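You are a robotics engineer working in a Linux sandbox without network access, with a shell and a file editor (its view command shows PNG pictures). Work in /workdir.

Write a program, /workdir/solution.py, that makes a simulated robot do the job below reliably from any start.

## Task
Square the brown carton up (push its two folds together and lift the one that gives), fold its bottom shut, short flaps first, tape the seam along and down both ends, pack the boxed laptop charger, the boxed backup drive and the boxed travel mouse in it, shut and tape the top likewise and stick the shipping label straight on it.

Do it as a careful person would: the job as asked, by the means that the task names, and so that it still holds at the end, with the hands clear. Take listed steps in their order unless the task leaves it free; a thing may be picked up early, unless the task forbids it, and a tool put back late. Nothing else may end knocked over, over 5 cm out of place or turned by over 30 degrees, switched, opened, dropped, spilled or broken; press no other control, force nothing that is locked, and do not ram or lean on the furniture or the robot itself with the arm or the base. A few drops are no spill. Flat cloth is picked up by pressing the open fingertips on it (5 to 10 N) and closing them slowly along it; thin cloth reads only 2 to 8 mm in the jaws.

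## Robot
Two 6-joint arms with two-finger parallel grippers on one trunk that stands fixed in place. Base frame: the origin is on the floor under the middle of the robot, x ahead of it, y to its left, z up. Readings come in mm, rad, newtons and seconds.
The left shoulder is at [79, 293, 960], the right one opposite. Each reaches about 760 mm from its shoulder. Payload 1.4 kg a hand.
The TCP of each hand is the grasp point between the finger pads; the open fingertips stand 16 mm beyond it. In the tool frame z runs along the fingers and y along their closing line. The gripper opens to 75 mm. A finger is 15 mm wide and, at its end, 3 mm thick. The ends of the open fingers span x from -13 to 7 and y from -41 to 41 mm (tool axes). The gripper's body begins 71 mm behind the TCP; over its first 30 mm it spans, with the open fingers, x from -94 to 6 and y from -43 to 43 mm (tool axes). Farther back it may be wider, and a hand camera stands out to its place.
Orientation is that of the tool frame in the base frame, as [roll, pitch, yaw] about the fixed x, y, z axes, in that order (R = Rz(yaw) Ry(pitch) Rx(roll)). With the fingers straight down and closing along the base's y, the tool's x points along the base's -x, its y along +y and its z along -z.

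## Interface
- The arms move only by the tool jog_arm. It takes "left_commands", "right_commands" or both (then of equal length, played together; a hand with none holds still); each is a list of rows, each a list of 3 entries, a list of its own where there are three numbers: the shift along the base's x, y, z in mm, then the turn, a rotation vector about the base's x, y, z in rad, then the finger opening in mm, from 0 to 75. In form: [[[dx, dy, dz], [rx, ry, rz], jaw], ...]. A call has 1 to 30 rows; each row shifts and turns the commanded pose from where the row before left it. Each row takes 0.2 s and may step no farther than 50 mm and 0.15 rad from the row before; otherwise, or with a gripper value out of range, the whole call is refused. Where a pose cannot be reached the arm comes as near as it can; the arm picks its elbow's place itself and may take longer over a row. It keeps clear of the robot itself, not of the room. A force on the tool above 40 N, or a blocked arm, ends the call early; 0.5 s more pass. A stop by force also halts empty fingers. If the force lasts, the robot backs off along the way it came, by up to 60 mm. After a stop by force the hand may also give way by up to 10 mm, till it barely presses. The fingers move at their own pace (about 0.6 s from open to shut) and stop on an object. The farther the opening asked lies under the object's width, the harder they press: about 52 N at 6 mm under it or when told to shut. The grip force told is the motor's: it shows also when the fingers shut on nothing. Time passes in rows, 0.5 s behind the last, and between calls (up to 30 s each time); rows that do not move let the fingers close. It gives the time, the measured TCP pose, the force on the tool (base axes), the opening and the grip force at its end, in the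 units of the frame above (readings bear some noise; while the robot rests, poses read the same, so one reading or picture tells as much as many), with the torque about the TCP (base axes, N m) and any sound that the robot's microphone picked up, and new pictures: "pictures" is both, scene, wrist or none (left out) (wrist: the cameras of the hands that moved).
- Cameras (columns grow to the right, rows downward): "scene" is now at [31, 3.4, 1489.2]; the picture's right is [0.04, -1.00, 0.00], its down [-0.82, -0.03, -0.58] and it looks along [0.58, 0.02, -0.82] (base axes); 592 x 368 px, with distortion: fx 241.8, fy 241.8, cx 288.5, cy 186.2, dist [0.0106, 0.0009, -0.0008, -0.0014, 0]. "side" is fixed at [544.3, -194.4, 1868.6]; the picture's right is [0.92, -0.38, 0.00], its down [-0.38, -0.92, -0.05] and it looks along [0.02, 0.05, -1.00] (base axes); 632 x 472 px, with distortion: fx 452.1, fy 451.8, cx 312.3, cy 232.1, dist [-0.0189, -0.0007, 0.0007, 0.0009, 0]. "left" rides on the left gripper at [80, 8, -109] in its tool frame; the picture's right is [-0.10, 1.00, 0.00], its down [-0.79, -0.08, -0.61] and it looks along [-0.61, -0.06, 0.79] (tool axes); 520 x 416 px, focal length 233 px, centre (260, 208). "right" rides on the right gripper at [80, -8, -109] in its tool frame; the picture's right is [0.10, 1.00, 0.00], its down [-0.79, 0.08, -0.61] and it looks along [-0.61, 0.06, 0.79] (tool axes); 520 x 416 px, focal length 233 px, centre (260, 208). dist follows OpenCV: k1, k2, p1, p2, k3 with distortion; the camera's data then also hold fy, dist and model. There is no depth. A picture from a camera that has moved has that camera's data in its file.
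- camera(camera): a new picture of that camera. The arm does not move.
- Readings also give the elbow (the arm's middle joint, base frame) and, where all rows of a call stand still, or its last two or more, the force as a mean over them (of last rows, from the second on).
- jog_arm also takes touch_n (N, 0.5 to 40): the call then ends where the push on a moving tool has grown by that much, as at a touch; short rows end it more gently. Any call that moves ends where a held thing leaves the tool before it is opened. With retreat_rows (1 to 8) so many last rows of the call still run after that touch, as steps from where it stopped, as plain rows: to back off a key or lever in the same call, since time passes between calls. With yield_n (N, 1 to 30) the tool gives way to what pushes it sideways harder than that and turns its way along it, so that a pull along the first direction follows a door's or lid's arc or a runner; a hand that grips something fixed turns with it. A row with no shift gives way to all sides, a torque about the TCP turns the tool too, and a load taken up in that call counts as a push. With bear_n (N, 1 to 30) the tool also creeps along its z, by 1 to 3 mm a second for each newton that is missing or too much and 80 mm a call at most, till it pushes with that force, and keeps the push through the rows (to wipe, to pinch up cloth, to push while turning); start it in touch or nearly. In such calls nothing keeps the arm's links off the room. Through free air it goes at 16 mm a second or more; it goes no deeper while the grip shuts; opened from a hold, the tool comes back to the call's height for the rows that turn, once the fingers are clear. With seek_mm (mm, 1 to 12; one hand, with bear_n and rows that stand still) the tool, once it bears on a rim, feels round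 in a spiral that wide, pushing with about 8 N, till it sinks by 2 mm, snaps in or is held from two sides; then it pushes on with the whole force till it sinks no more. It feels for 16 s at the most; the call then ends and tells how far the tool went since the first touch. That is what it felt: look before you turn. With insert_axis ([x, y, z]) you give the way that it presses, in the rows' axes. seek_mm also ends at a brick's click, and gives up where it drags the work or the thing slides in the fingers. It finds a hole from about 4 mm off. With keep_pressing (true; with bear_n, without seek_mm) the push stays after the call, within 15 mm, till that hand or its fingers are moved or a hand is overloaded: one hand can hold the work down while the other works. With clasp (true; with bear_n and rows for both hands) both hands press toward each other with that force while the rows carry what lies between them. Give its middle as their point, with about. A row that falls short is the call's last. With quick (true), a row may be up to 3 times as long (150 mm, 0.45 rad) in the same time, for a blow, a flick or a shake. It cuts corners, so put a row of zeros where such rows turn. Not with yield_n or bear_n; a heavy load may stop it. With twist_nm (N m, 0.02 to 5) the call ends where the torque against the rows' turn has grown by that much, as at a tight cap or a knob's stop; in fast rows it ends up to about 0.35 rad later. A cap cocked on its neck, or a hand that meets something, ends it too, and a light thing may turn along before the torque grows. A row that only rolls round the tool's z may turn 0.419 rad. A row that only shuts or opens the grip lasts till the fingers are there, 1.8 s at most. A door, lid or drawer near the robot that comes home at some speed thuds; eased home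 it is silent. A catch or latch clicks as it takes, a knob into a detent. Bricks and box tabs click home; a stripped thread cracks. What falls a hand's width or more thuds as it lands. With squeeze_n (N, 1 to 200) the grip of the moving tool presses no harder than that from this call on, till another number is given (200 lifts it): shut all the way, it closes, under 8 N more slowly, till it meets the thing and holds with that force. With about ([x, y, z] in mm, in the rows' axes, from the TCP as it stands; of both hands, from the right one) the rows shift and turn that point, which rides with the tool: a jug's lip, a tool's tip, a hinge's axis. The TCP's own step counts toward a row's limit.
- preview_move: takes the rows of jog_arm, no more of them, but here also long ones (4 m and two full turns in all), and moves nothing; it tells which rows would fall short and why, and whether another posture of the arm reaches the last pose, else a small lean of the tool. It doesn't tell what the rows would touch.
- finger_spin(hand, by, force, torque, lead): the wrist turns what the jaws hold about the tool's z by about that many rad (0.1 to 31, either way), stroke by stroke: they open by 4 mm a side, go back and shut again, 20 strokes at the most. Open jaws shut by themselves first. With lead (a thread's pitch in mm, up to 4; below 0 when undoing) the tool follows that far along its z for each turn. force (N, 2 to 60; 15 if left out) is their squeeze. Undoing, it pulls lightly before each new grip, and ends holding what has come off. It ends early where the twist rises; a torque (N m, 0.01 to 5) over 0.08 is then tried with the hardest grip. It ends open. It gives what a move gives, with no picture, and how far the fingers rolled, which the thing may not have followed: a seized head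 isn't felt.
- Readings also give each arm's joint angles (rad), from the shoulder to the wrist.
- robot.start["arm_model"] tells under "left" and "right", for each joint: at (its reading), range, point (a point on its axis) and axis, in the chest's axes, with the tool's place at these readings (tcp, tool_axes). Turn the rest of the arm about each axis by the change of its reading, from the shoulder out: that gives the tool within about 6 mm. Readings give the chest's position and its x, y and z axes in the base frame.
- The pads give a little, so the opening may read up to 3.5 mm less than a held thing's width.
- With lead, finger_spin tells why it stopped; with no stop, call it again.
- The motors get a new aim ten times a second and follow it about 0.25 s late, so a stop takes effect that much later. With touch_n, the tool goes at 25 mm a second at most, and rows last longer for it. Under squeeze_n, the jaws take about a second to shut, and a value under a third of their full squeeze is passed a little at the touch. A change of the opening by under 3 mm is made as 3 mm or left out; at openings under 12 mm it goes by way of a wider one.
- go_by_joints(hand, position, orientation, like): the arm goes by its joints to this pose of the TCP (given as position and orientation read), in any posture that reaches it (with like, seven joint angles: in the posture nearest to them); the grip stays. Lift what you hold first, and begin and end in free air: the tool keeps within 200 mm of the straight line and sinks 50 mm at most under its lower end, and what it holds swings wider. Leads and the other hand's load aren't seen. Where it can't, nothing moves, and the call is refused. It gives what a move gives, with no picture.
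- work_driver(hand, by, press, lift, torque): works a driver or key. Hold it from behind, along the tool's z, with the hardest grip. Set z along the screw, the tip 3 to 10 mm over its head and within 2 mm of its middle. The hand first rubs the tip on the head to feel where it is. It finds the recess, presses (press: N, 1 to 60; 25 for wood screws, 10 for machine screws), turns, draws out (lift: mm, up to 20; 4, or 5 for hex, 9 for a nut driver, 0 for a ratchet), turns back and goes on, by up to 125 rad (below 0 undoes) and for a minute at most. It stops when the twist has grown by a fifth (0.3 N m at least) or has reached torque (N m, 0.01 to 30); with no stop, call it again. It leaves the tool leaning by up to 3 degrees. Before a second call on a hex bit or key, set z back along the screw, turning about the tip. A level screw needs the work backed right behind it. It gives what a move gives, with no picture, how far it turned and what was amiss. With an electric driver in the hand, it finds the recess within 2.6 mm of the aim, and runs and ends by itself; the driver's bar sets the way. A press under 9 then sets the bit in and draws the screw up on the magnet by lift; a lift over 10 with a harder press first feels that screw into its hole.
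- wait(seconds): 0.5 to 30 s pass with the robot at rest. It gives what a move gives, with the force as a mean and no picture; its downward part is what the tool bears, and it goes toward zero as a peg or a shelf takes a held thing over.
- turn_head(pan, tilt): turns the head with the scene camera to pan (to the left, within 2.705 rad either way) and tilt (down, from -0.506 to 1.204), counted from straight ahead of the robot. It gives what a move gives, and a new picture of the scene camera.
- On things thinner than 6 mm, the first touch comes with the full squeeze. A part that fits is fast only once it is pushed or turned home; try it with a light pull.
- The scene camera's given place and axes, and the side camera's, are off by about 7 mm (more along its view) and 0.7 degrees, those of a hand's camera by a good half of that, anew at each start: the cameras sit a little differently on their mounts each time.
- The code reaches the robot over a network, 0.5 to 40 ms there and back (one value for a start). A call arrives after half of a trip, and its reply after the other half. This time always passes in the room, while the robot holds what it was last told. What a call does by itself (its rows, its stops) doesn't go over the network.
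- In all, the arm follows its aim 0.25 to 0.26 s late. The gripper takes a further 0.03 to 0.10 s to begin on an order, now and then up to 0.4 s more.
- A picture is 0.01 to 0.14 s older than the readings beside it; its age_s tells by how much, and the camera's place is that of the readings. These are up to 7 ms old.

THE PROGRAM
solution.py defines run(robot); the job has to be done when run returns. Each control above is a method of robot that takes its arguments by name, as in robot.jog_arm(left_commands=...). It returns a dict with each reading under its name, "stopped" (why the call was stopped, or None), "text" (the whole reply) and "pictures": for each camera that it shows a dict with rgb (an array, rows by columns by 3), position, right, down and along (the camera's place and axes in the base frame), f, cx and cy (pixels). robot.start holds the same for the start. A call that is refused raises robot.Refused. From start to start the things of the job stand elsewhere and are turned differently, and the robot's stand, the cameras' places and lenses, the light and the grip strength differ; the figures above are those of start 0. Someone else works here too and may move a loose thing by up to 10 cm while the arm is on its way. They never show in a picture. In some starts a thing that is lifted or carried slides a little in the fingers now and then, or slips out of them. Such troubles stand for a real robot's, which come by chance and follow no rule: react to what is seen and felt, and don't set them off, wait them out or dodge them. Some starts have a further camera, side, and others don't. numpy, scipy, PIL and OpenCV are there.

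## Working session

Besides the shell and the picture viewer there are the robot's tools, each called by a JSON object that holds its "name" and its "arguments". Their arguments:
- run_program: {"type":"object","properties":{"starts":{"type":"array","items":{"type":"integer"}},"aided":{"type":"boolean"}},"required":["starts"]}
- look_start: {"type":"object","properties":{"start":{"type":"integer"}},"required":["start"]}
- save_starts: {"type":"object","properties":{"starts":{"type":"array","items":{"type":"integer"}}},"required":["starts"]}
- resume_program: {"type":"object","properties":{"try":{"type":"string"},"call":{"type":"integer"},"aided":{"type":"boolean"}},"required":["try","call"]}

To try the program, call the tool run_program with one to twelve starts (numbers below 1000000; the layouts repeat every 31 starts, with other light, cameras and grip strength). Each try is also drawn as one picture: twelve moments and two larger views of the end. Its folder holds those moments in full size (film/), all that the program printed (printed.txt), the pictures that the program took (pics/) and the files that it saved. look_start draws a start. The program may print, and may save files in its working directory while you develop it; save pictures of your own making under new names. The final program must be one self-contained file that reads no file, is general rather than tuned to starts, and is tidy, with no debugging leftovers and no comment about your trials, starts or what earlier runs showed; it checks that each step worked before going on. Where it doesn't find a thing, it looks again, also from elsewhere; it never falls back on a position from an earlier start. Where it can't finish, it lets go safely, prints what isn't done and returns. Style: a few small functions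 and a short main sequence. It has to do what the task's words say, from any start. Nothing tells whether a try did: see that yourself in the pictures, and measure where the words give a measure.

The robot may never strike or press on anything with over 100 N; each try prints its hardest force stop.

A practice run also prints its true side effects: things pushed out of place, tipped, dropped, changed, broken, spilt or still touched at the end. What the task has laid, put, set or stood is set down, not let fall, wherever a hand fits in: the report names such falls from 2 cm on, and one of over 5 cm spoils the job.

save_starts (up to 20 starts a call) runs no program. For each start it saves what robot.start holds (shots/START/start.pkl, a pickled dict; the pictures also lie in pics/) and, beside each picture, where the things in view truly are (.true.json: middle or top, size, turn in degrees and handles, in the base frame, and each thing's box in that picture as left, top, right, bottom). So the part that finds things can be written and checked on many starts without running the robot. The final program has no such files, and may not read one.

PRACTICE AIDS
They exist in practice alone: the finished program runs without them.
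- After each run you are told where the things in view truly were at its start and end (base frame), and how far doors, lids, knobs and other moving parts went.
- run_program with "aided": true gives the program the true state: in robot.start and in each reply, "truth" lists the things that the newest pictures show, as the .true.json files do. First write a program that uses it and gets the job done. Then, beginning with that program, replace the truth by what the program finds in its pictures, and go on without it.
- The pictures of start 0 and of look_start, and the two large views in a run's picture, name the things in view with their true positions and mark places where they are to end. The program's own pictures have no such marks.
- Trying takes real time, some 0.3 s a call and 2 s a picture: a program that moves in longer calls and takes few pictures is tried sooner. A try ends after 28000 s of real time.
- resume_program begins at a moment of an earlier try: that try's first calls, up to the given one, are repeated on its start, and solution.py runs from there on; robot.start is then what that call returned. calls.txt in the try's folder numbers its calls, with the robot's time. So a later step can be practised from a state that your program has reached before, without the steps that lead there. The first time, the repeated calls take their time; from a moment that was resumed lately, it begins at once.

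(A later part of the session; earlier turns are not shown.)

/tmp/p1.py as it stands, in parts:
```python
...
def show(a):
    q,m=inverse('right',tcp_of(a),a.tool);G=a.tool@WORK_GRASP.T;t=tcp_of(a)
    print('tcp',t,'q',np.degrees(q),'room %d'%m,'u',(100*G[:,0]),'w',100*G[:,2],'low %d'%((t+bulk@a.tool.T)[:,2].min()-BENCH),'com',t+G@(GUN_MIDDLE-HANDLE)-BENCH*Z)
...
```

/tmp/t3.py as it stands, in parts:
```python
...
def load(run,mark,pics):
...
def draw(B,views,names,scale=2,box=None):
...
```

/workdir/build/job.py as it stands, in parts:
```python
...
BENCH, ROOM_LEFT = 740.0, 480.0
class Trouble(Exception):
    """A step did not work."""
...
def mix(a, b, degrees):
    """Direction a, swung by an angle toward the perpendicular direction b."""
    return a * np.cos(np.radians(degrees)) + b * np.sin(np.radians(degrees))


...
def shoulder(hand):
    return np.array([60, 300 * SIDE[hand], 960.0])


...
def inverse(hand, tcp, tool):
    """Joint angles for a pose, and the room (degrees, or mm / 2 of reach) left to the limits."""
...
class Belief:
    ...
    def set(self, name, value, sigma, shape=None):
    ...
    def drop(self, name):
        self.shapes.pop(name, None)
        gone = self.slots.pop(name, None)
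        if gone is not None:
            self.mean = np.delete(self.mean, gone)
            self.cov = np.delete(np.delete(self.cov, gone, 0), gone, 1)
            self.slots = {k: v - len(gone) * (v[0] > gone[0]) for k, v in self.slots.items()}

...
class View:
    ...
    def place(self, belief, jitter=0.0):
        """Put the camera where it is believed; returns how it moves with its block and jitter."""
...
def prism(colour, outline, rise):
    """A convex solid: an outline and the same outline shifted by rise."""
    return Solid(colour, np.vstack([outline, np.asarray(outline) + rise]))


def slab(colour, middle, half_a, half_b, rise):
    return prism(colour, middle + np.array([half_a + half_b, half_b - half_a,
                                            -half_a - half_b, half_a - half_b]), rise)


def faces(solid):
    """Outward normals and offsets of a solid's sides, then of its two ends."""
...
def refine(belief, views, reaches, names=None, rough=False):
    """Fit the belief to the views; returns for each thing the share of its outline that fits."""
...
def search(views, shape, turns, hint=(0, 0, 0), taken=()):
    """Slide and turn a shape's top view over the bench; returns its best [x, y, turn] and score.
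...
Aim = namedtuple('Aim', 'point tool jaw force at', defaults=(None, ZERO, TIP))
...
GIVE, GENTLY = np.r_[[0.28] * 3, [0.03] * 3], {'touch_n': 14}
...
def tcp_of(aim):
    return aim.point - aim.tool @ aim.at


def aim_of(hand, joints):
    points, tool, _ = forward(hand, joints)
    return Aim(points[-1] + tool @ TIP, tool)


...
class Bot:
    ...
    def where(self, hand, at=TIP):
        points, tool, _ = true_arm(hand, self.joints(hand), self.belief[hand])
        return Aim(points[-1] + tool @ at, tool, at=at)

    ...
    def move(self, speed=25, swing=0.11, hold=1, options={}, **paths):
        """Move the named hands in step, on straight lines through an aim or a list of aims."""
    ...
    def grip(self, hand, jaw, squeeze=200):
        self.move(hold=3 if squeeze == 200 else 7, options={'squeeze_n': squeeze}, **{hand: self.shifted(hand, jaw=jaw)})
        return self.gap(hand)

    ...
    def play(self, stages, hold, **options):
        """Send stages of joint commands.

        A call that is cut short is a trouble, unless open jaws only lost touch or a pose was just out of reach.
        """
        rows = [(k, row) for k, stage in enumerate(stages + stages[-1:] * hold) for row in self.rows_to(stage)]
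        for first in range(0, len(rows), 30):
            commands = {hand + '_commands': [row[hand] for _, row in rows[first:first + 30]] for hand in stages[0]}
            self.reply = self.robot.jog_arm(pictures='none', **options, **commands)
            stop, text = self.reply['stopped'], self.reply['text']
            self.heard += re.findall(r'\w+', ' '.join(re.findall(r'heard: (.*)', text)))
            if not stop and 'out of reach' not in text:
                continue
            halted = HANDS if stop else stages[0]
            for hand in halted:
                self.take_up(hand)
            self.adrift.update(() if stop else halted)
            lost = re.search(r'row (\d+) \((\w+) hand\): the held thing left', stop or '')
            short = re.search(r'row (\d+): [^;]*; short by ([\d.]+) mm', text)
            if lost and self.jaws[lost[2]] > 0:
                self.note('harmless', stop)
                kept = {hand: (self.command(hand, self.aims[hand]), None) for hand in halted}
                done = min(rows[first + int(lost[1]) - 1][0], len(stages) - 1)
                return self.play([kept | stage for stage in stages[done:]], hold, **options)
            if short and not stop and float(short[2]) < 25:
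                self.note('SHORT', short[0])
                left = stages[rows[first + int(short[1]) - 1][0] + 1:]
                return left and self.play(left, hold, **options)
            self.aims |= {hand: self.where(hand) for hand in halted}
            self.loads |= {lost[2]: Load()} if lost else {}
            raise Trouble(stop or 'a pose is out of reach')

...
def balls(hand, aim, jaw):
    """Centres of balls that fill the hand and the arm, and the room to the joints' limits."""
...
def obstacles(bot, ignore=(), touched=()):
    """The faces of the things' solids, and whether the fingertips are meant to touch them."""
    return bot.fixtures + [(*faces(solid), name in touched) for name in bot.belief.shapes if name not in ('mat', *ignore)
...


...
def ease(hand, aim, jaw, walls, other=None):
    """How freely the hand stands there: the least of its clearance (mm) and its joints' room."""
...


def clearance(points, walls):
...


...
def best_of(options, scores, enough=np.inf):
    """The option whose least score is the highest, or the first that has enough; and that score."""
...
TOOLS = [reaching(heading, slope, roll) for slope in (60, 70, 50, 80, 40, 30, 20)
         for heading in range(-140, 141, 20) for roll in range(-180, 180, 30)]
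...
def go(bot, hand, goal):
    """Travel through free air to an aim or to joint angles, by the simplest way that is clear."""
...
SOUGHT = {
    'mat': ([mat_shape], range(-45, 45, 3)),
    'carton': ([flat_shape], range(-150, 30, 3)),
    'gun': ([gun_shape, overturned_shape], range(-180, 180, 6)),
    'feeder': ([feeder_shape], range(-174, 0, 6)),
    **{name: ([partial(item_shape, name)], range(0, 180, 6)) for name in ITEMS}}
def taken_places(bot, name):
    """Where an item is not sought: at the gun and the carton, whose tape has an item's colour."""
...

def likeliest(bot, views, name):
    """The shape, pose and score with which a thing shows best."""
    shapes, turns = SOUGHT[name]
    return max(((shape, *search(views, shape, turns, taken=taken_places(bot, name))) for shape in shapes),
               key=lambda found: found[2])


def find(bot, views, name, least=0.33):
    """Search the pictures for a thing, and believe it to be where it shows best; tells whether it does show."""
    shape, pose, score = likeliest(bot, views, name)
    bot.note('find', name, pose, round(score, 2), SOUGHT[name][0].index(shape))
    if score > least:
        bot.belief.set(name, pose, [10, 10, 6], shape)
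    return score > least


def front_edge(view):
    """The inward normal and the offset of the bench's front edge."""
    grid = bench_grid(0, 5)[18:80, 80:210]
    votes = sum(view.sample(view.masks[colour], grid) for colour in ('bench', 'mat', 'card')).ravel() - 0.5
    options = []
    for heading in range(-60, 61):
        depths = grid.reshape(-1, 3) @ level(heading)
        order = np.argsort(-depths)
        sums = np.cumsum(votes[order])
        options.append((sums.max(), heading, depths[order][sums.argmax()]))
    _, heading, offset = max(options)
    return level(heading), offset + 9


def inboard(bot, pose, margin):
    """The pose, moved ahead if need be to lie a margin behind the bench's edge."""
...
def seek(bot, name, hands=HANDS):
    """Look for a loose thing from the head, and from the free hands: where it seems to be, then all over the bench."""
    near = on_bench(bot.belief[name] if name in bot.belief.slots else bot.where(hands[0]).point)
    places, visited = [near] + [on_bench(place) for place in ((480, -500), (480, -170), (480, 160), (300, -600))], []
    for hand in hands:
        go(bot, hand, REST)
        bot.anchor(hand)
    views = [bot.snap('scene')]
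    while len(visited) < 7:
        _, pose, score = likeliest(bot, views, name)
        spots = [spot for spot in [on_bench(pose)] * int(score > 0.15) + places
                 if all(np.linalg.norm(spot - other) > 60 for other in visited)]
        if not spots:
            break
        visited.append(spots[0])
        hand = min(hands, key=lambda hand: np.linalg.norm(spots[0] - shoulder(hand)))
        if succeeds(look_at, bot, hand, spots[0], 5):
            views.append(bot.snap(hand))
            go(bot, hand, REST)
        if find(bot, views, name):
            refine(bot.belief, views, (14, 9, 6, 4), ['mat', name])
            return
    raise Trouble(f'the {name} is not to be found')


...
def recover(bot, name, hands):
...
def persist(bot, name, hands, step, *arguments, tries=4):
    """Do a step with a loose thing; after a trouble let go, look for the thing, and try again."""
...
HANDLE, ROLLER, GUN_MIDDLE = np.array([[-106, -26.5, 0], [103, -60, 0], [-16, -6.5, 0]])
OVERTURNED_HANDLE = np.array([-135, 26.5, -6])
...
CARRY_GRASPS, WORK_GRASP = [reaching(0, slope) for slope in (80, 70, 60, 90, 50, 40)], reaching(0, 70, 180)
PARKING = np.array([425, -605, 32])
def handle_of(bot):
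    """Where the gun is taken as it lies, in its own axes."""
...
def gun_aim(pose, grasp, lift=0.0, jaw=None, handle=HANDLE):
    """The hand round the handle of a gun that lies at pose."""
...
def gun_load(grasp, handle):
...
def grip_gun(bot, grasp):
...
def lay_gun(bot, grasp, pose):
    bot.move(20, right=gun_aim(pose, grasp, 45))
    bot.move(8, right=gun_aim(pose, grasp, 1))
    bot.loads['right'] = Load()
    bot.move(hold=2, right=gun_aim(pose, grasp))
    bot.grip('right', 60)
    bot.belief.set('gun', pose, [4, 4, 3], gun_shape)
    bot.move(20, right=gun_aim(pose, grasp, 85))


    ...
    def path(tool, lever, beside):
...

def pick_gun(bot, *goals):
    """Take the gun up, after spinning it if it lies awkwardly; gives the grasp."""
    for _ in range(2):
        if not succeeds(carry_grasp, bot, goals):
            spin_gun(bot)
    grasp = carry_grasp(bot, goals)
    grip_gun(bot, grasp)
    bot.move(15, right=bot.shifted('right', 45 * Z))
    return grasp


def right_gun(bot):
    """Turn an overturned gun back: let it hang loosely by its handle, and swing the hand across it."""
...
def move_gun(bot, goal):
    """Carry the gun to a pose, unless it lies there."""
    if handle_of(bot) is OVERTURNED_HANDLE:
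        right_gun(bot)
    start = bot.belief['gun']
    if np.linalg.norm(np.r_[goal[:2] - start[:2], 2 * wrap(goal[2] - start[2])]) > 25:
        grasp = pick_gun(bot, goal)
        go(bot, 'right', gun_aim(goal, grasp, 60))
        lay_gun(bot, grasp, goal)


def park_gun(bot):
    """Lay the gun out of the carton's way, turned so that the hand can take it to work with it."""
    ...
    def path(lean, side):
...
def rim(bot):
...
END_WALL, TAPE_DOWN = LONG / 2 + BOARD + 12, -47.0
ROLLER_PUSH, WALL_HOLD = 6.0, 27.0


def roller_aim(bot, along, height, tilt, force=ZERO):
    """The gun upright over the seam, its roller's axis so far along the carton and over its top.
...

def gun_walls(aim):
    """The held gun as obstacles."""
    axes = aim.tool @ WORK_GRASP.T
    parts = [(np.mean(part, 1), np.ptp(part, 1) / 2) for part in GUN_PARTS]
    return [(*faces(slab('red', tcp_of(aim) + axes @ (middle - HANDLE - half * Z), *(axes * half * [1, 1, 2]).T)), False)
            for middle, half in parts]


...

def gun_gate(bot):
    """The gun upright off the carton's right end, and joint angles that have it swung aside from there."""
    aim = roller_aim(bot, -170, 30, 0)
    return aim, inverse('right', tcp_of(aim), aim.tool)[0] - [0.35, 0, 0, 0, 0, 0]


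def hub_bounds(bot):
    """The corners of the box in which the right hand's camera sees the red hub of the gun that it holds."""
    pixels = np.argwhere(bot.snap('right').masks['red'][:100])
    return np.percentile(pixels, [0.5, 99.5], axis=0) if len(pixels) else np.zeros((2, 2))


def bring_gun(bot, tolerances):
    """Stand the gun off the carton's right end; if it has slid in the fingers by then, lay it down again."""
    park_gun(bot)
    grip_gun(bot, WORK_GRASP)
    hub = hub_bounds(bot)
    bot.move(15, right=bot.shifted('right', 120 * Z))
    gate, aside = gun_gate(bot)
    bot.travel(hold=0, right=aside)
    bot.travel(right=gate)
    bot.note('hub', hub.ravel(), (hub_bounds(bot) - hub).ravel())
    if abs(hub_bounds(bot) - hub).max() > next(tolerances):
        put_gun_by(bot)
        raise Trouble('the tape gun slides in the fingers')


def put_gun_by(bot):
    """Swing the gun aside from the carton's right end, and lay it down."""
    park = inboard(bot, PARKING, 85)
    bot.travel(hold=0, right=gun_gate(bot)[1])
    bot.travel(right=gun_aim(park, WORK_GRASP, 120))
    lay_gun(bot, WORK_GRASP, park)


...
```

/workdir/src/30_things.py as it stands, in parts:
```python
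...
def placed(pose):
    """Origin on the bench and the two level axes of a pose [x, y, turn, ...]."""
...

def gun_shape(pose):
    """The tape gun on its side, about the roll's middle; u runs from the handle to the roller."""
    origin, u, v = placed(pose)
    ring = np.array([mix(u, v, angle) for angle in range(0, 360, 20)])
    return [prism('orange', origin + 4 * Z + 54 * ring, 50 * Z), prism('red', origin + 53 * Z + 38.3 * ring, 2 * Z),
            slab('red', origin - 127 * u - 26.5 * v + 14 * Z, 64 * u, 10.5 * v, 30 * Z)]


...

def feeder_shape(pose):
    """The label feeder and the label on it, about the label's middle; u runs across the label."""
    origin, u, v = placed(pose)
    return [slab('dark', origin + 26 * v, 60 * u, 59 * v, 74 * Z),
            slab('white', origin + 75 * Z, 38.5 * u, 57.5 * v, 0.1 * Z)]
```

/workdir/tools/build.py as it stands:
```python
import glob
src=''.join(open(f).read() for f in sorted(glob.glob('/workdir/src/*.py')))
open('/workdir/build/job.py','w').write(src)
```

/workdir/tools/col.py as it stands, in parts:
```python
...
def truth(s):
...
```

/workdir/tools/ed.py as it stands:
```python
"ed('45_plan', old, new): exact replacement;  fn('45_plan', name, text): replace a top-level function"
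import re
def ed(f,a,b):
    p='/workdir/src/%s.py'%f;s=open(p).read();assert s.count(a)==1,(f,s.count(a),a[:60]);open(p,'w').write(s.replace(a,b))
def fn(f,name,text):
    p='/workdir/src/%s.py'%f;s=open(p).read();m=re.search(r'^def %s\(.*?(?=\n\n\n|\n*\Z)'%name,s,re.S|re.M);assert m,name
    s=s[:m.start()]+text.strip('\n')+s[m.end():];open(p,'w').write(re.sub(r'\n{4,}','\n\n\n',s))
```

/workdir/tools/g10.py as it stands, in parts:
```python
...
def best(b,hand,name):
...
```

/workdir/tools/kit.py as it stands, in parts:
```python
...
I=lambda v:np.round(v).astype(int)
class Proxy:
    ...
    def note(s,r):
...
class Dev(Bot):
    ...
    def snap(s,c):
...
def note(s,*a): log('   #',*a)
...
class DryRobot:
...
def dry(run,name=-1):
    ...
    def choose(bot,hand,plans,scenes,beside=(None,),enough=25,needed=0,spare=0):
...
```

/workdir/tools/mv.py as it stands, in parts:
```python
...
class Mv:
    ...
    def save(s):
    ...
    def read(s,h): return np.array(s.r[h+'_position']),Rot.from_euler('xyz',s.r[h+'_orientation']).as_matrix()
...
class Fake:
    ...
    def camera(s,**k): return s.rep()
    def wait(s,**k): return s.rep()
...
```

```bash
cd /workdir && cp -r src backup/src_w22a && python3 - <<'EOF'
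import sys; sys.path.insert(0,'tools')
from ed import *
s=open('src/30_things.py').read()
i=s.index('def gun_shape'); j=s.index('def feeder_shape')
new='''def gun_solids(middle, u, v):
    """The tape gun's roll, hub, steel plate and handle; u runs from the handle to the roller, the hub is at u x v."""
    w, ring = np.cross(u, v), np.array([mix(u, v, angle) for angle in range(0, 360, 20)])
    plate = np.array([[-80, 12], [27, 14], [104, -56], [94, -64], [-80, -44]]) @ [u, v]
    return [prism('orange', middle - 25 * w + 54 * ring, 50 * w), prism('red', middle + 24 * w + 38.3 * ring, 2 * w),
            prism('steel', middle - 29 * w + plate, 2 * w), slab('red', middle - 127 * u - 26.5 * v - 15 * w, 64 * u, 10.5 * v, 30 * w)]


def gun_shape(pose):
    """The tape gun lying hub up, about the roll's middle."""
    origin, u, v = placed(pose)
    roll, hub, _, handle = gun_solids(origin + 29 * Z, u, v)
    return [roll, hub, handle]


def overturned_shape(pose):
    origin, u, v = placed(pose)
    roll, _, plate, handle = gun_solids(origin + 29 * mix(Z, -u, 4), mix(u, Z, 4), -v)
    return [roll, plate, handle]


def on_edge_shape(pose):
    """The tape gun standing on its roll and the end of its handle, hub to its left."""
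    origin, u, _ = placed(pose)
    return gun_solids(origin + 54 * Z, mix(u, Z, 21), mix(-Z, u, 21))[::3]


'''
open('src/30_things.py','w').write(s[:i]+new+s[j:])
ed('50_survey',"[gun_shape, overturned_shape]","[gun_shape, overturned_shape, on_edge_shape]")
EOF
python3 tools/build.py; cat > /tmp/t4.py <<'EOF'
import sys; sys.path.insert(0,'/tmp')
from t3 import *
ims=[]
for run,pics in (('149_start55',['181_scene','184_right','189_right']),('149_start67',['325_scene','328_right','332_right'])):
    B,views=load(run,run,pics)
    for n in (1,2,3):
        print(run,n,[(I(p).tolist(),round(float(s),2)) for p,s in (search(views[:n],sh,range(-180,180,6)) for sh in SOUGHT['gun'][0])])
    p,s=search(views[:2],on_edge_shape,range(-180,180,6));B.set('gun',p,[10,10,6],on_edge_shape)
    print(refine(B,views,(14,9,6,4),['mat','gun']),B['gun'])
    draw(B,views,['gun']);ims.append(np.array(Image.open('/tmp/o.png')))
Image.fromarray(np.vstack(ims)).resize((1485,600)).save('/tmp/o.png')
EOF
python3 /tmp/t4.py
```

```text
149_start55 1 [([455, -695, 108], 0.15), ([460, -700, 126], 0.31), ([465, -685, 114], 0.13)]
149_start55 2 [([455, -695, 108], 0.13), ([460, -700, 126], 0.25), ([460, -685, 114], 0.1)]
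149_start55 3 [([455, -695, 108], 0.13), ([460, -700, 126], 0.25), ([460, -685, 114], 0.1)]
{'mat': np.float64(0.4148936170212766), 'gun': np.float64(0.08444444444444445)} [ 451.8 -664.6  114.1]
149_start67 1 [([460, -660, 90], 0.13), ([475, -680, 108], 0.17), ([465, -660, 96], 0.14)]
149_start67 2 [([460, -660, 90], 0.21), ([475, -675, 108], 0.18), ([460, -655, 102], 0.13)]
149_start67 3 [([460, -660, 90], 0.21), ([475, -675, 108], 0.18), ([460, -655, 102], 0.13)]
{'mat': np.float64(0.7545126353790613), 'gun': np.float64(0.6740088105726872)} [ 455.6 -649.3  101.7]
```

View /tmp/o.png

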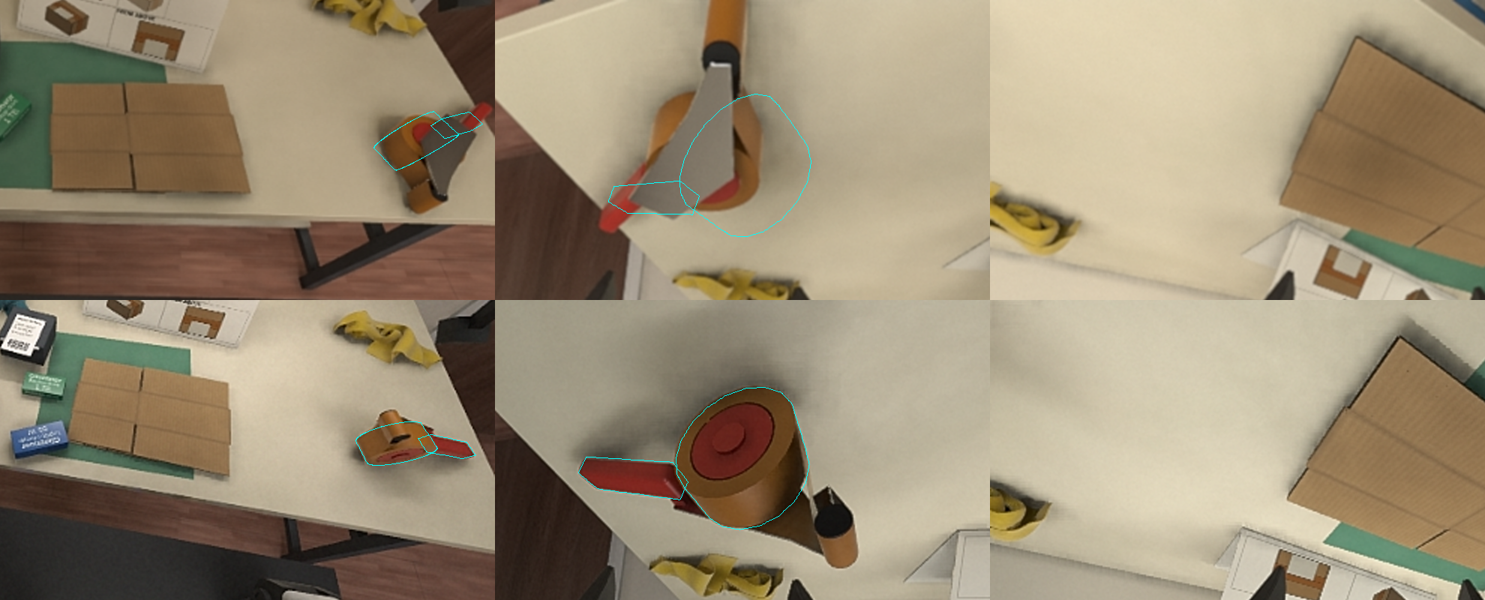

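```bash
cd /workdir && ls runs/148_start55/pics | tail -18 | grep png | tr '\n' ' '; ls runs/148_start64/pics | tail -20 | grep png | tr '\n' ' '; ls runs/148_start62/pics | tail -20 | grep png | tr '\n' ' '; cat > /tmp/t4.py <<'EOF'
import sys; sys.path.insert(0,'/tmp')
from t3 import *
ims=[]
def last(run,n=3):
    P=sorted((p[:-4] for p in os.listdir('/workdir/runs/%s/pics'%run) if p.endswith('png') and 'side' not in p),key=lambda p:int(p.split('_')[0]))
    k=max(i for i,p in enumerate(P[:-1]) if 'scene' in p and 'right' in P[i+1]);return P[k:k+n]
for run,mk,pics in (('149_start55',0,0),('149_start67',0,0),('148_start55',0,0),('148_start64',0,0),('148_start62',0,0),('137_start52','136_start52',['877_scene','880_right','884_right'])):
    pics=pics or last(run);B0,views=load(run,mk or run,pics);B0.drop('gun');best=None
    for n in (2,):
        o=[]
        for sh in SOUGHT['gun'][0]:
            for v in views:v.place(B0)
            p,s=search(views[:n],sh,range(-180,180,6));B=deepcopy(B0);B.set('gun',p,[10,10,6],sh)
            t=time.time();f=refine(B,views[:n],(24,14,9,6,4),['mat','gun'])['gun'];o.append((I(p).tolist(),round(float(s),2),I(B['gun']).tolist(),round(float(f),2)))
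            if not best or f>best[0]:best=f,B
        print(run,pics,n,*o,sep='\n   ')
    draw(best[1],views[:2],['gun']);ims.append(np.array(Image.open('/tmp/o.png')))
Image.fromarray(np.hstack([np.vstack(ims[:3]),np.vstack(ims[3:])])).resize((1760,800)).save('/tmp/o.png')
EOF
python3 /tmp/t4.py
```

```text
800_right.png 805_right.png 813_scene.png 816_right.png 820_right.png 824_right.png 828_right.png 832_right.png 834_side.png 777_right.png 782_right.png 790_scene.png 793_right.png 797_right.png 801_right.png 805_right.png 809_right.png 813_right.png 816_side.png 866_right.png 872_scene.png 875_right.png 880_scene.png 883_right.png 888_scene.png 891_right.png 896_scene.png 899_right.png 901_side.png 149_start55
   ['181_scene', '184_right', '189_right']
   2
   ([455, -695, 108], 0.13, [456, -702, 110], 0.35)
   ([460, -700, 126], 0.25, [455, -696, 128], 0.5)
   ([460, -685, 114], 0.1, [476, -704, 113], 0.15)
149_start67
   ['325_scene', '328_right', '332_right']
   2
   ([460, -660, 90], 0.21, [476, -660, 81], 0.22)
   ([475, -675, 108], 0.18, [485, -667, 101], 0.12)
   ([460, -655, 102], 0.13, [456, -649, 102], 0.67)
148_start55
   ['813_scene', '816_right', '820_right']
   2
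   ([515, -595, 102], 0.19, [543, -602, 88], 0.19)
   ([550, -615, 114], 0.18, [550, -592, 110], 0.12)
   ([530, -595, 108], 0.11, [519, -588, 110], 0.66)
148_start64
   ['790_scene', '793_right', '797_right']
   2
   ([760, -495, 138], 0.31, [761, -503, 146], 0.74)
   ([775, -370, 108], 0.18, [764, -373, 110], 0.09)
   ([715, -480, 156], 0.21, [728, -478, 155], 0.25)
148_start62
   ['896_scene', '899_right']
   2
   ([680, -550, 96], 0.48, [679, -552, 99], 0.83)
   ([695, -555, 114], 0.28, [678, -550, 120], 0.37)
   ([660, -555, 114], 0.19, [650, -548, 121], 0.47)
137_start52
   ['877_scene', '880_right', '884_right']
   2
   ([460, -560, 78], 0.08, [461, -561, 79], 0.37)
   ([455, -555, 102], 0.45, [461, -558, 101], 0.63)
   ([460, -555, 84], 0.09, [441, -543, 97], 0.12)
```

View /tmp/o.png

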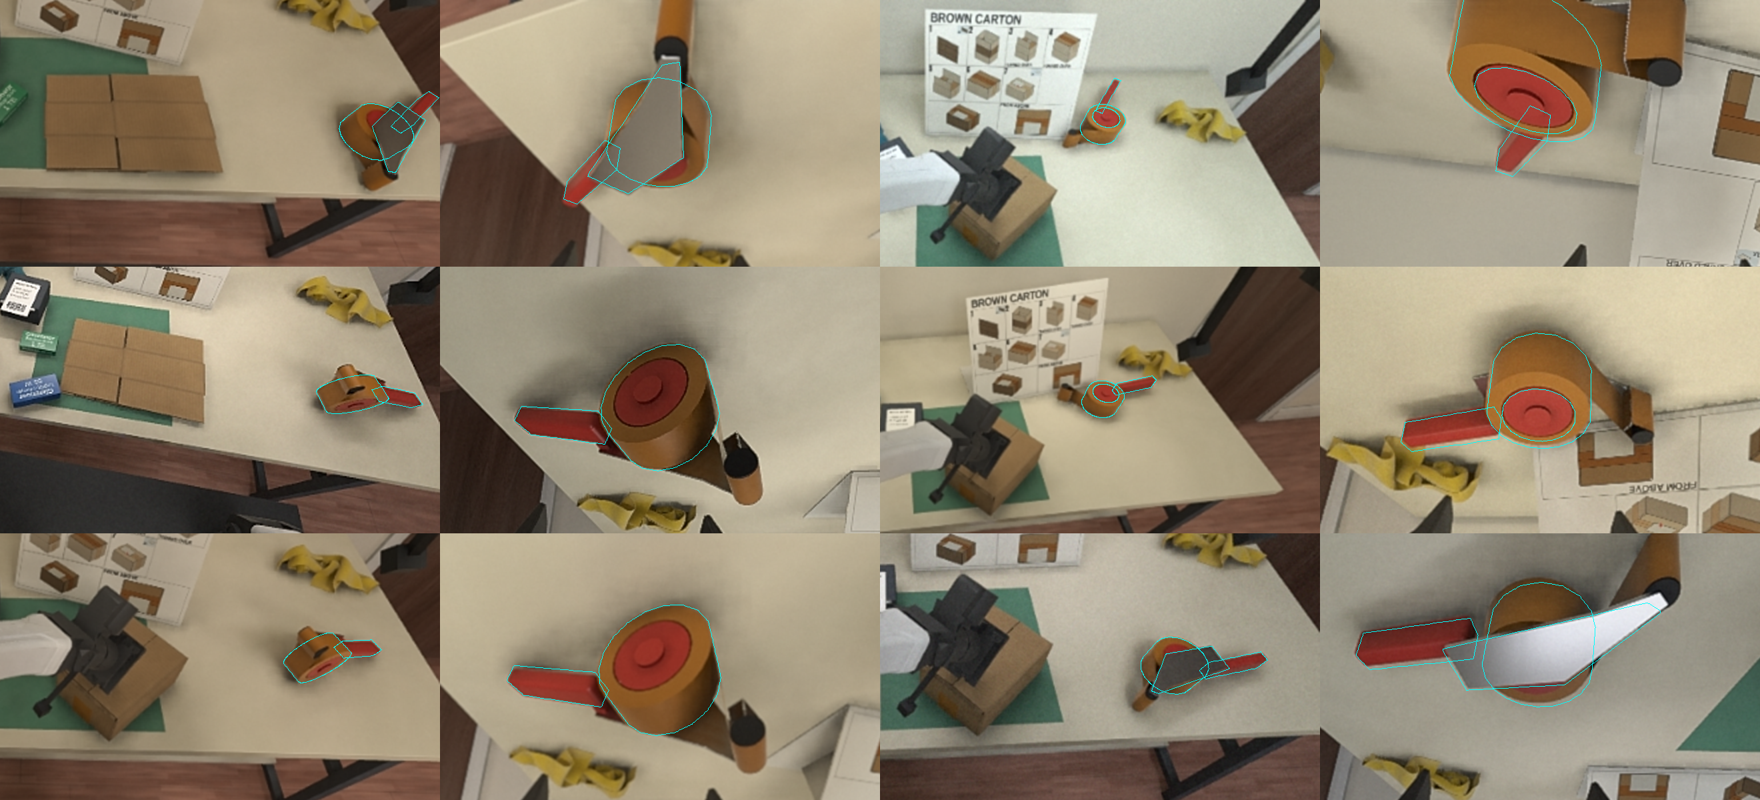

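```bash
cd /workdir && python3 - <<'EOF'
import sys; sys.path.insert(0,'tools')
from ed import *
fn('50_survey','likeliest','''def sightings(bot, views, name):
    """For each shape of a thing, the pose and score with which it shows best; the best first."""
    shapes, turns = SOUGHT[name]
    return sorted(((shape, *search(views, shape, turns, taken=taken_places(bot, name))) for shape in shapes),
                  key=lambda sighting: -sighting[2])
''')
ed('50_survey','shape, pose, score = likeliest(bot, views, name)','shape, pose, score = sightings(bot, views, name)[0]')
ed('50_survey','_, pose, score = likeliest(bot, views, name)','_, pose, score = sightings(bot, views, name)[0]')
ed('50_survey','''        if find(bot, views, name):
            refine(bot.belief, views, (14, 9, 6, 4), ['mat', name])
            return
''','''        if pin_down(bot, views, name):
            return
''')
ed('50_survey','def front_edge(view):','''def pin_down(bot, views, name):
    """Believe a thing to have the shape and pose whose outline fits the pictures best; tells whether any does fit."""
    trials = []
    for shape, pose, score in sightings(bot, views, name):
        belief = deepcopy(bot.belief)
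        belief.set(name, pose, [10, 10, 6], shape)
        trials.append((refine(belief, views, (20, 14, 9, 6, 4), ['mat', name])[name], score, belief))
    fit, score, belief = max(trials, key=lambda trial: trial[0])
    bot.note('pin', name, round(fit, 2), round(score, 2), belief[name], SOUGHT[name][0].index(belief.shapes[name]))
    if score > (0.07 if fit > 0.45 else 0.33):
        bot.belief = belief
    return bot.belief is belief


def front_edge(view):''')
ed('60_gun','def pick_gun(bot, *goals):','''def tip_gun(bot):
    """Push a gun that stands on edge over: onto its plate, unless it would then lie too far off."""
    pose = bot.belief['gun']
    origin, u, w = placed(pose)
    way = min((-w, w), key=lambda way: max(620, np.linalg.norm((origin + 80 * way - shoulder('right'))[:2])))
    walls = obstacles(bot, ['gun']) + [(*faces(slab('steel', origin + 70 * u + 90 * Z, 30 * u, 32 * w, 80 * Z)), False)]
    paths = ([Aim(origin - 16 * u + ahead * way + up * Z, tool, 0) for ahead, up in ((-50, 150), (-50, 92), (28, 92), (10, 170))]
             for tool in TOOLS)
    aims = choose(bot, 'right', paths, [walls + obstacles(bot, touched=['gun'])] * 2 + [walls] * 2, enough=10, spare=25)
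    go(bot, 'right', aims[0])
    bot.move(10, options=GENTLY, right=aims[1:])
    seek(bot, 'gun', ['right'])


def pick_gun(bot, *goals):''')
ed('60_gun','''    if handle_of(bot) is OVERTURNED_HANDLE:
        right_gun(bot)
    start''','''    if bot.belief.shapes['gun'] is on_edge_shape:
        tip_gun(bot)
    if bot.belief.shapes['gun'] is overturned_shape:
        right_gun(bot)
    if bot.belief.shapes['gun'] is not gun_shape:
        raise Trouble('the tape gun does not lie hub up')
    start''')
fn('66_tape','gun_gate','''def skimming(joints):
    """The hand turned as at these joint angles, at the height that keeps its gun just clear of the bench."""
    aim = aim_of('right', joints)
    return aim._replace(point=aim.point + (BENCH + 35 - gun_outline(aim)[:, 2].min()) * Z)


def gun_swing(bot):
    """Aims that carry the gun from its parking place to the carton's right end, and raise it upright on the way."""
    ends = gun_aim(inboard(bot, PARKING, 85), WORK_GRASP), roller_aim(bot, -160, 50 - rim(bot), 0)
    start, end = (inverse('right', tcp_of(aim), aim.tool)[0] for aim in ends)
    walls = obstacles(bot, ['gun'])
    ways = ([skimming(joints) for joints in [*np.linspace(start, upright, 7), *np.linspace(upright, end, 5)[1:]]]
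            for upright in np.radians(UPRIGHT_POSTURES))
    way, least = best_of(ways, lambda aims: (clearance(gun_outline(aim), walls) for aim in aims[2:-1]), 20)
    bot.note('swing', round(least), way[6].point)
    return way
''')
ed('66_tape','ROLLER_PUSH, WALL_HOLD = 6.0, 27.0\n','''ROLLER_PUSH, WALL_HOLD = 6.0, 27.0
UPRIGHT_POSTURES = [[-30, 7, 121, -14, 62, -12], [-38, -6, 134, -20, 70, -8], [-44, -16, 142, -22, 60, -12]]
''')
ed('66_tape','def gun_walls(aim):','''def gun_outline(aim):
    return tcp_of(aim) + gun_load(WORK_GRASP, HANDLE).bulk @ aim.tool.T


def gun_walls(aim):''')
fn('66_tape','hub_bounds','''def hub_edges(bot):
    """The lower and the left edge of the red hub of the held gun, in the picture of the right hand's camera."""
    _, _, boxes, _ = cv2.connectedComponentsWithStats(bot.snap('right').masks['red'][:100].astype(np.uint8))
    left, top, _, height, _ = max(boxes[1:], key=lambda box: box[4] * (box[1] == 0), default=boxes[0])
    return np.array([top + height, left])
''')
fn('66_tape','bring_gun','''def bring_gun(bot, tolerances):
    """Stand the gun off the carton's right end; if it has slid in the fingers by then, lay it down again."""
    park_gun(bot)
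    grip_gun(bot, WORK_GRASP)
    hub = hub_edges(bot)
    bot.move(right=gun_swing(bot))
    bot.note('hub', hub, hub_edges(bot) - hub)
    if abs(hub_edges(bot) - hub).max() > next(tolerances):
        put_gun_by(bot)
        raise Trouble('the tape gun slides in the fingers')
''')
fn('66_tape','put_gun_by','''def put_gun_by(bot):
    bot.move(hold=0, right=gun_swing(bot)[::-1])
    lay_gun(bot, WORK_GRASP, inboard(bot, PARKING, 85))
''')
ed('60_gun','''    bot.move(20, right=gun_aim(pose, grasp, 45))
''','''    bot.move(20, right=gun_aim(pose, grasp, 35))
''')
EOF
python3 tools/build.py; cat > /tmp/p2.py <<'EOF'
import sys; sys.path.insert(0,'/workdir/tools')
from kit import *
np.set_printoptions(precision=0,suppress=True,linewidth=200)
for run in ('148_start63','148_start84','148_start65','148_start66','148_start56'):
    b=dry(run,4);walls=obstacles(b,['gun']);print(run,b.belief['carton'][:3],inboard(b,PARKING,85),b.edge,b.belief['mat'])
    for P in list(job.UPRIGHT_POSTURES):
        old=job.UPRIGHT_POSTURES;job.UPRIGHT_POSTURES=[P];w=gun_swing(b);job.UPRIGHT_POSTURES=old
        a=w[6];print(' nose',tcp_of(a)+a.tool@WORK_GRASP.T@(ROLLER-HANDLE),[round(clearance(gun_outline(a),walls)) for a in w],[round(ease('right',a,22,walls,balls('left',b.where('left'),43))) for a in w])
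EOF
python3 /tmp/p2.py
```

```text
148_start63 [ 463. -173.  132.] [ 425. -605.   32.] (array([1., 0., 0.]), np.float64(299.0)) [508. -81.   0.]
 nose [ 498. -442.  791.] [161, 94, 102, 59, 56, 77, 90, 82, 71, 57, 37] [47, 58, 58, 58, 58, 58, 58, 58, 58, 58, 58]
 nose [ 449. -501.  792.] [161, 104, 122, 81, 90, 121, 141, 103, 81, 64, 37] [47, 58, 58, 58, 58, 58, 58, 58, 58, 58, 58]
 nose [ 421. -505.  795.] [161, 108, 127, 77, 93, 116, 143, 108, 72, 61, 37] [47, 58, 58, 58, 58, 58, 58, 58, 58, 58, 58]
148_start84 [ 406. -112.  132.] [ 425. -605.   32.] (array([ 1., -1.,  0.]), np.float64(186.2255082781557)) [ 437. -125.  -45.]
 nose [ 498. -442.  791.] [-23, -20, -55, -3, -35, -17, -35, -47, -37, -36, -19] [47, 58, 58, 58, 16, -4, -8, 13, 40, 58, 58]
 nose [ 449. -501.  792.] [-23, -25, -43, -23, -8, -25, -13, -36, -40, -37, -19] [47, 58, 58, 58, 58, 46, 25, 18, 37, 58, 58]
 nose [ 421. -505.  795.] [-23, -25, -51, -8, 11, -6, 7, -25, -28, -40, -19] [47, 58, 58, 58, 58, 58, 58, 41, 50, 58, 58]
148_start65 [ 460. -176.  131.] [ 425. -605.   32.] (array([1., 0., 0.]), np.float64(284.0)) [497. -29.   0.]
 nose [ 498. -442.  791.] [161, 88, 95, 59, 50, 70, 90, 81, 70, 56, 37] [47, 58, 58, 58, 58, 58, 58, 58, 58, 58, 58]
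 nose [ 449. -501.  792.] [161, 97, 116, 80, 83, 116, 141, 98, 79, 62, 37] [47, 58, 58, 58, 58, 58, 58, 58, 58, 58, 58]
 nose [ 421. -505.  795.] [161, 100, 120, 70, 93, 109, 137, 107, 70, 59, 37] [47, 58, 58, 58, 58, 58, 58, 58, 58, 58, 58]
148_start66 [ 463. -175.  131.] [ 425. -605.   32.] (array([1., 0., 0.]), np.float64(239.0)) [ 446. -124.    0.]
 nose [ 498. -442.  791.] [159, 90, 97, 57, 52, 73, 88, 80, 69, 55, 37] [47, 58, 58, 58, 58, 58, 58, 58, 58, 58, 58]
 nose [ 449. -501.  792.] [159, 99, 119, 79, 86, 118, 139, 100, 78, 62, 37] [47, 58, 58, 58, 58, 58, 58, 58, 58, 58, 58]
 nose [ 421. -505.  795.] [159, 103, 122, 73, 91, 112, 138, 105, 71, 59, 37] [47, 58, 58, 58, 58, 58, 58, 58, 58, 58, 58]
148_start56 [ 480. -174.  131.] [ 425. -605.   32.] (array([ 1., -0.,  0.]), np.float64(370.4938486864603)) [ 595. -132.   -0.]
 nose [ 498. -442.  791.] [150, 105, 110, 50, 68, 81, 95, 75, 67, 55, 37] [47, 58, 58, 58, 58, 58, 58, 58, 58, 58, 58]
 nose [ 449. -501.  792.] [150, 115, 125, 77, 98, 110, 134, 112, 77, 62, 37] [47, 58, 58, 58, 58, 58, 58, 58, 58, 58, 58]
 nose [ 421. -505.  795.] [150, 119, 117, 88, 100, 127, 154, 100, 78, 60, 37] [47, 58, 58, 58, 58, 58, 58, 58, 58, 58, 58]
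```

```bash
cd /workdir && ls runs/148_start84/pics | grep side.png | tr '\n' ' '; ls shots | head -40 | tr '\n' ' '; python3 - <<'EOF'
import json,glob
for s in (22,0,1,2,5,25):
    f=glob.glob('/workdir/shots/%d/pics/*scene.true.json'%s)
    if f:
        T=json.load(open(f[0]));T=T if isinstance(T,list) else T.get('things',T)
        print(s,[(t['name'],t.get('centre'),t.get('size'),t.get('yaw')) for t in T if not any(k in t['name'] for k in ('carton ','boxed'))])
EOF
P=$(ls runs/148_start84/pics/*side.png | sort -V); python3 tools/mont.py /tmp/o.png 2 1.3 $(echo "$P" | head -1) $(echo "$P" | tail -1)
```

```text
000_side.png 079_side.png 289_side.png 291_side.png 297_side.png 300_side.png 310_side.png 333_side.png 345_side.png 347_side.png 361_side.png 368_side.png 390_side.png 403_side.png 416_side.png 419_side.png 420_side.png 437_side.png 441_side.png 455_side.png 459_side.png 473_side.png 507_side.png 0 1 10 11 12 13 14 15 16 17 18 19 2 20 21 22 23 24 25 26 27 28 29 3 30 4 5 6 7 8 9 22 [('shipping label', [639.0, -45.0, 815.0], [76.0, 114.0, 0.0], -135.0), ('label feeder', [658.0, -63.0, 777.0], [120.0, 118.0, 75.0], -135.0)]
0 [('brown carton', [526.0, -158.0, 742.0], [210.0, 91.0, 4.0], -86.0), ('shipping label', [607.0, 66.0, 815.0], [76.0, 114.0, 0.0], -94.0), ('label feeder', [633.0, 64.0, 777.0], [120.0, 118.0, 75.0], -94.0)]
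1 [('brown carton', [450.0, -115.0, 742.0], [210.0, 91.0, 4.0], -90.0), ('shipping label', [614.0, 120.0, 815.0], [76.0, 114.0, 0.0], -90.0), ('label feeder', [640.0, 120.0, 777.0], [120.0, 118.0, 75.0], -90.0)]
2 [('brown carton', [477.0, -145.0, 742.0], [210.0, 91.0, 4.0], -115.0), ('shipping label', [585.0, 103.0, 815.0], [76.0, 114.0, 0.0], -60.0), ('label feeder', [608.0, 116.0, 777.0], [120.0, 118.0, 75.0], -60.0)]
5 [('shipping label', [592.0, 166.0, 815.0], [76.0, 114.0, 0.0], -99.0), ('label feeder', [617.0, 163.0, 777.0], [120.0, 118.0, 75.0], -99.0)]
25 [('shipping label', [753.0, 65.0, 815.0], [76.0, 114.0, 0.0], -94.0)]
```

View /tmp/o.png

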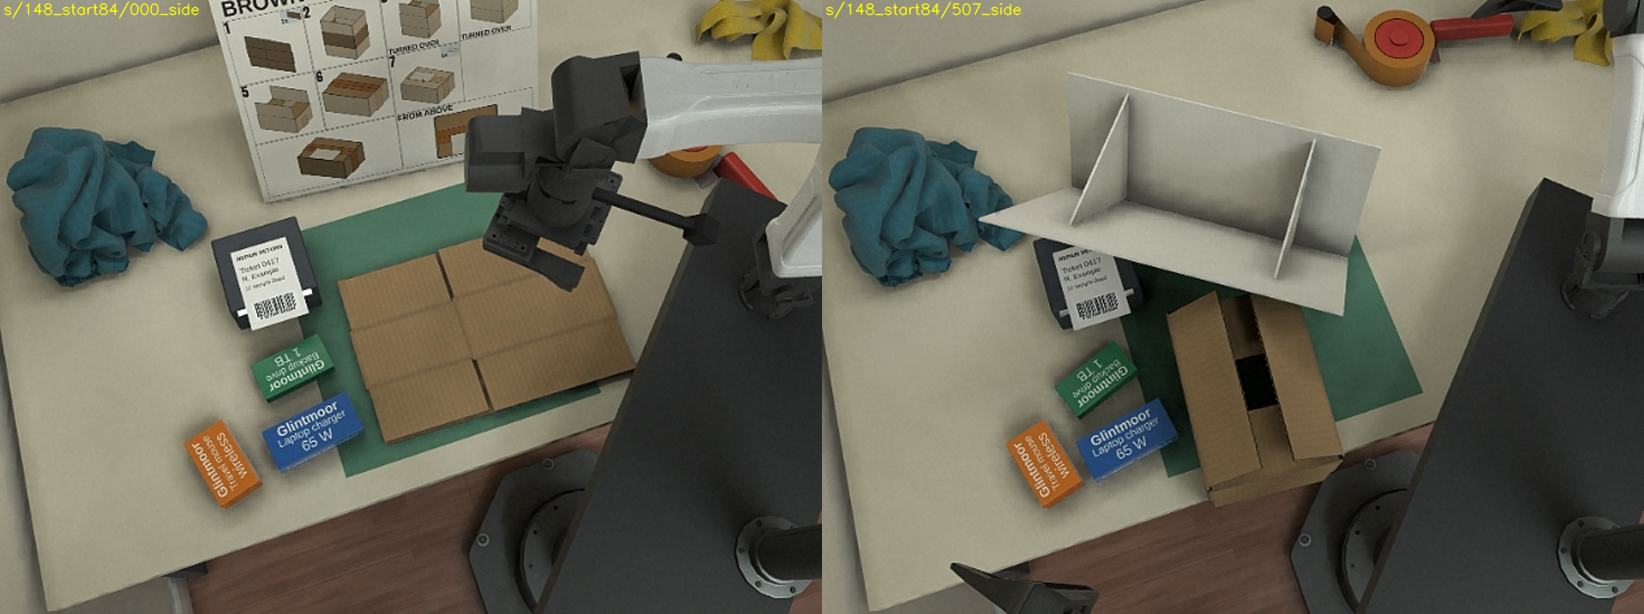

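```bash
cd /workdir && python3 - <<'EOF'
import sys; sys.path.insert(0,'tools')
from ed import *
ed('40_arms',"            if lost and self.jaws[lost[2]] > 0:","            if lost and (self.jaws[lost[2]] > 0 or not self.loads[lost[2]].weight):")
ed('40_arms',"unless open jaws only lost touch","unless empty jaws only lost touch")
EOF
grep -n "loads\[" src/*.py | cut -c1-140; grep -n "grip(" src/6[1248]*.py src/7*.py | cut -c1-140; grep "MARK 4" runs/148_start{56,63,65,66,67}/log.txt; cat tools/sol
```

```text
src/40_arms.py:87:        weight, middle, _ = self.loads[hand]
src/40_arms.py:171:            if lost and (self.jaws[lost[2]] > 0 or not self.loads[lost[2]].weight):
src/45_plan.py:130:                   clearance(tcp_of(aim) + bot.loads[hand].bulk @ aim.tool.T, walls + FURNITURE))
src/50_survey.py:196:    if bot.loads[hand].weight and bot.gap(hand) > 8:
src/50_survey.py:201:    bot.loads[hand], bot.aims[hand] = Load(), bot.where(hand)
src/60_gun.py:39:    bot.loads['right'] = gun_load(grasp, handle)
src/60_gun.py:45:    bot.loads['right'] = Load()
src/60_gun.py:110:    bot.loads['right'] = gun_load(WORK_GRASP, OVERTURNED_HANDLE * [1, -1, 0])
src/70_pack.py:52:    bot.loads[hand] = Load(1.5, grasp.at, item_bulk(name) @ grasp.axes + grasp.at)
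src/70_pack.py:66:    bot.loads[hand], height = Load(), bot.where(hand, aims[0].at).point[2]
src/72_label.py:55:    bot.loads['left'] = Load(bulk=np.array(outline)[:, [1, 0, 2]] @ grasp)
src/72_label.py:76:    bot.loads['left'] = Load()
src/62_square.py:133:    if not 0.7 < bot.grip('right', 0) < 8:
src/62_square.py:138:    bot.grip('right', 30)
src/62_square.py:140:    bot.grip('right', 45)
src/64_flaps.py:73:    if not 0.7 < bot.grip(hand, 0) < 8:
src/70_pack.py:49:    if not -5 < bot.grip(hand, 0, ITEM_SQUEEZE) - ITEMS[name][2] < 8:
src/70_pack.py:65:    bot.grip(hand, ITEMS[name][2] + 5)
src/72_label.py:51:    bot.grip('left', 0)
src/72_label.py:81:    bot.grip('left', 12)
runs/148_start56/log.txt:MARK 4 fold the long bottom flaps call 302 t 516.7
runs/148_start63/log.txt:MARK 4 fold the long bottom flaps call 302 t 508.8
runs/148_start65/log.txt:MARK 4 fold the long bottom flaps call 319 t 547.4
runs/148_start66/log.txt:MARK 4 fold the long bottom flaps call 316 t 532.3
runs/148_start67/log.txt:MARK 4 fold the long bottom flaps call 301 t 511.7
#!/bin/bash
# tools/sol < body  -> solution.py
cd /workdir; { echo "import sys; sys.path.insert(0,'/workdir/tools')"; echo "from kit import *"; echo "@guard"; echo "def run(b):"; sed 's/^/    /'; } > solution.py; python3 tools/build.py; python3 -m py_compile solution.py build/job.py
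```

```bash
cd /workdir && python3 - <<'EOF'
import sys; sys.path.insert(0,'tools')
from ed import *
ed('40_arms',"            if lost and (self.jaws[lost[2]] > 0 or not self.loads[lost[2]].weight):","            if lost and self.jaws[lost[2]] > 0:")
ed('40_arms',"unless empty jaws only lost touch","unless open jaws only lost touch")
ed('40_arms',"            self.loads |= {lost[2]: Load()} if lost else {}\n","            if lost:\n                self.loads[lost[2]], self.jaws[lost[2]] = Load(), 15.0\n")
EOF
tools/sol <<'EOF'
for k in (4,6,8,10,5,3,10,7):
    try:
        persist(b,'gun',['right'],park_gun)
        grip_gun(b,WORK_GRASP);h=hub_edges(b);way=gun_swing(b)
        b.move(right=way[:k+1]);log('HUB',h,hub_edges(b)-h)
        b.grip('right',26);b.loads['right']=Load();b.robot.wait(seconds=1.5)
    except Trouble as e: log('LOST',e)
    b.show();t=b.robot.truth['red tape gun'];log('DROP',k,I(t['centre']),t['yaw'],t.get('tilt'))
    recover(b,'gun',['right'])
persist(b,'gun',['right'],park_gun)
EOF
```

```text
(no output)
```

{"name": "resume_program", "arguments": {"try": "148_start63", "call": 302, "aided": true}}

```text
start 63: the program ran to its end; ended at 754 s after 114 calls; force stops 0; side effects: carton back bottom is still touched; carton front bottom is still touched; picture: runs/150_start63/film.png
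truly, at the start (base frame, mm): brown carton middle [450.0, -115.0, 742.0], turned -90.0 degrees; boxed laptop charger middle [350.0, 186.0, 757.0], turned 62.0 degrees; brown carton inside top [410.0, -115.0, 818.0], turned -90.0 degrees; boxed backup drive middle [489.0, 132.0, 752.0], turned -122.0 degrees; boxed travel mouse middle [402.0, 323.0, 758.0], turned 32.0 degrees; shipping label middle [614.0, 120.0, 815.0], turned -90.0 degrees; brown carton left bottom flap middle [370.0, -85.0, 748.0], turned to 0.0 degrees (shut 90.0, open 0.0); brown carton front bottom flap middle [366.0, -115.0, 742.0], turned to 0.0 degrees (shut 90.0, open 0.0); brown carton back bottom flap middle [366.0, -265.0, 751.0], turned to 0.0 degrees (shut 90.0, open 0.0); brown carton left wall middle [450.0, -85.0, 748.0], turned to 2.0 degrees (shut 90.0, open 0.0); brown carton back wall middle [450.0, -265.0, 751.0], turned to 178.0 degrees (shut 90.0, open 0.0); brown carton left top flap middle [530.0, -85.0, 748.0], turned to 0.0 degrees (shut 90.0, open 0.0); label feeder middle [640.0, 120.0, 777.0], turned -90.0 degrees; brown carton front top flap middle [534.0, -115.0, 742.0], turned to 0.0 degrees (shut 90.0, open 0.0); brown carton back top flap middle [534.0, -265.0, 751.0], turned to 0.0 degrees (shut 90.0, open 0.0)
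truly, at the end (base frame, mm): brown carton middle [399.0, -225.0, 861.0], turned -48.0 degrees; boxed laptop charger middle [350.0, 186.0, 757.0], turned 62.0 degrees; boxed backup drive middle [489.0, 132.0, 752.0], turned -122.0 degrees; boxed travel mouse middle [402.0, 323.0, 758.0], turned 32.0 degrees; shipping label middle [614.0, 120.0, 815.0], turned -90.0 degrees; brown carton left bottom flap middle [412.0, -123.0, 904.0], turned to 89.4 degrees (shut 90.0, open 0.0); brown carton front bottom flap middle [428.0, -200.0, 910.0], turned to 85.9 degrees (shut 90.0, open 0.0); brown carton left wall middle [386.0, -94.0, 861.0], turned to 89.6 degrees (shut 90.0, open 0.0); brown carton back bottom flap middle [486.0, -149.0, 910.0], turned to 86.0 degrees (shut 90.0, open 0.0); brown carton back wall middle [515.0, -123.0, 861.0], turned to 90.4 degrees (shut 90.0, open 0.0); brown carton right bottom flap middle [503.0, -225.0, 904.0], turned to 89.4 degrees (shut 90.0, open 0.0); brown carton left top flap middle [386.0, -94.0, 782.0], turned to 0.2 degrees (shut 90.0, open 0.0); brown carton front top flap middle [400.0, -225.0, 778.0], turned to 0.8 degrees (shut 90.0, open 0.0); brown carton back top flap middle [515.0, -124.0, 778.0], turned to 0.3 degrees (shut 90.0, open 0.0); brown carton right wall middle [528.0, -254.0, 861.0], turned to 89.6 degrees (shut 90.0, open 0.0); label feeder middle [640.0, 120.0, 777.0], turned -90.0 degrees
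truly, parts that move: brown carton left bottom flap turns from 90 (shut) to 0 (open) degrees: 0 at the start, 0 to 92.2 on the way, 89.4 at the end; brown carton front bottom flap turns from 90 (shut) to 0 (open) degrees: 0 at the start, -7.6 to 90.3 on the way, 85.9 at the end; brown carton back bottom flap turns from 90 (shut) to 0 (open) degrees: 0 at the start, -23.7 to 90.3 on the way, 86 at the end; brown carton left wall turns from 90 (shut) to 0 (open) degrees: 2 at the start, 2 to 135 on the way, 89.6 at the end; brown carton back wall turns from 90 (shut) to 0 (open) degrees: 178 at the start, 45 to 178 on the way, 90.4 at the end; brown carton left top flap turns from 90 (shut) to 0 (open) degrees: 0 at the start, 0 to 0.4 on the way, 0.2 at the end; brown carton front top flap turns from 90 (shut) to 0 (open) degrees: 0 at the start, -2.2 to 5.4 on the way, 0.8 at the end; brown carton back top flap turns from 90 (shut) to 0 (open) degrees: 0 at the start, -0.2 to 4.3 on the way, 0.3 at the end
```

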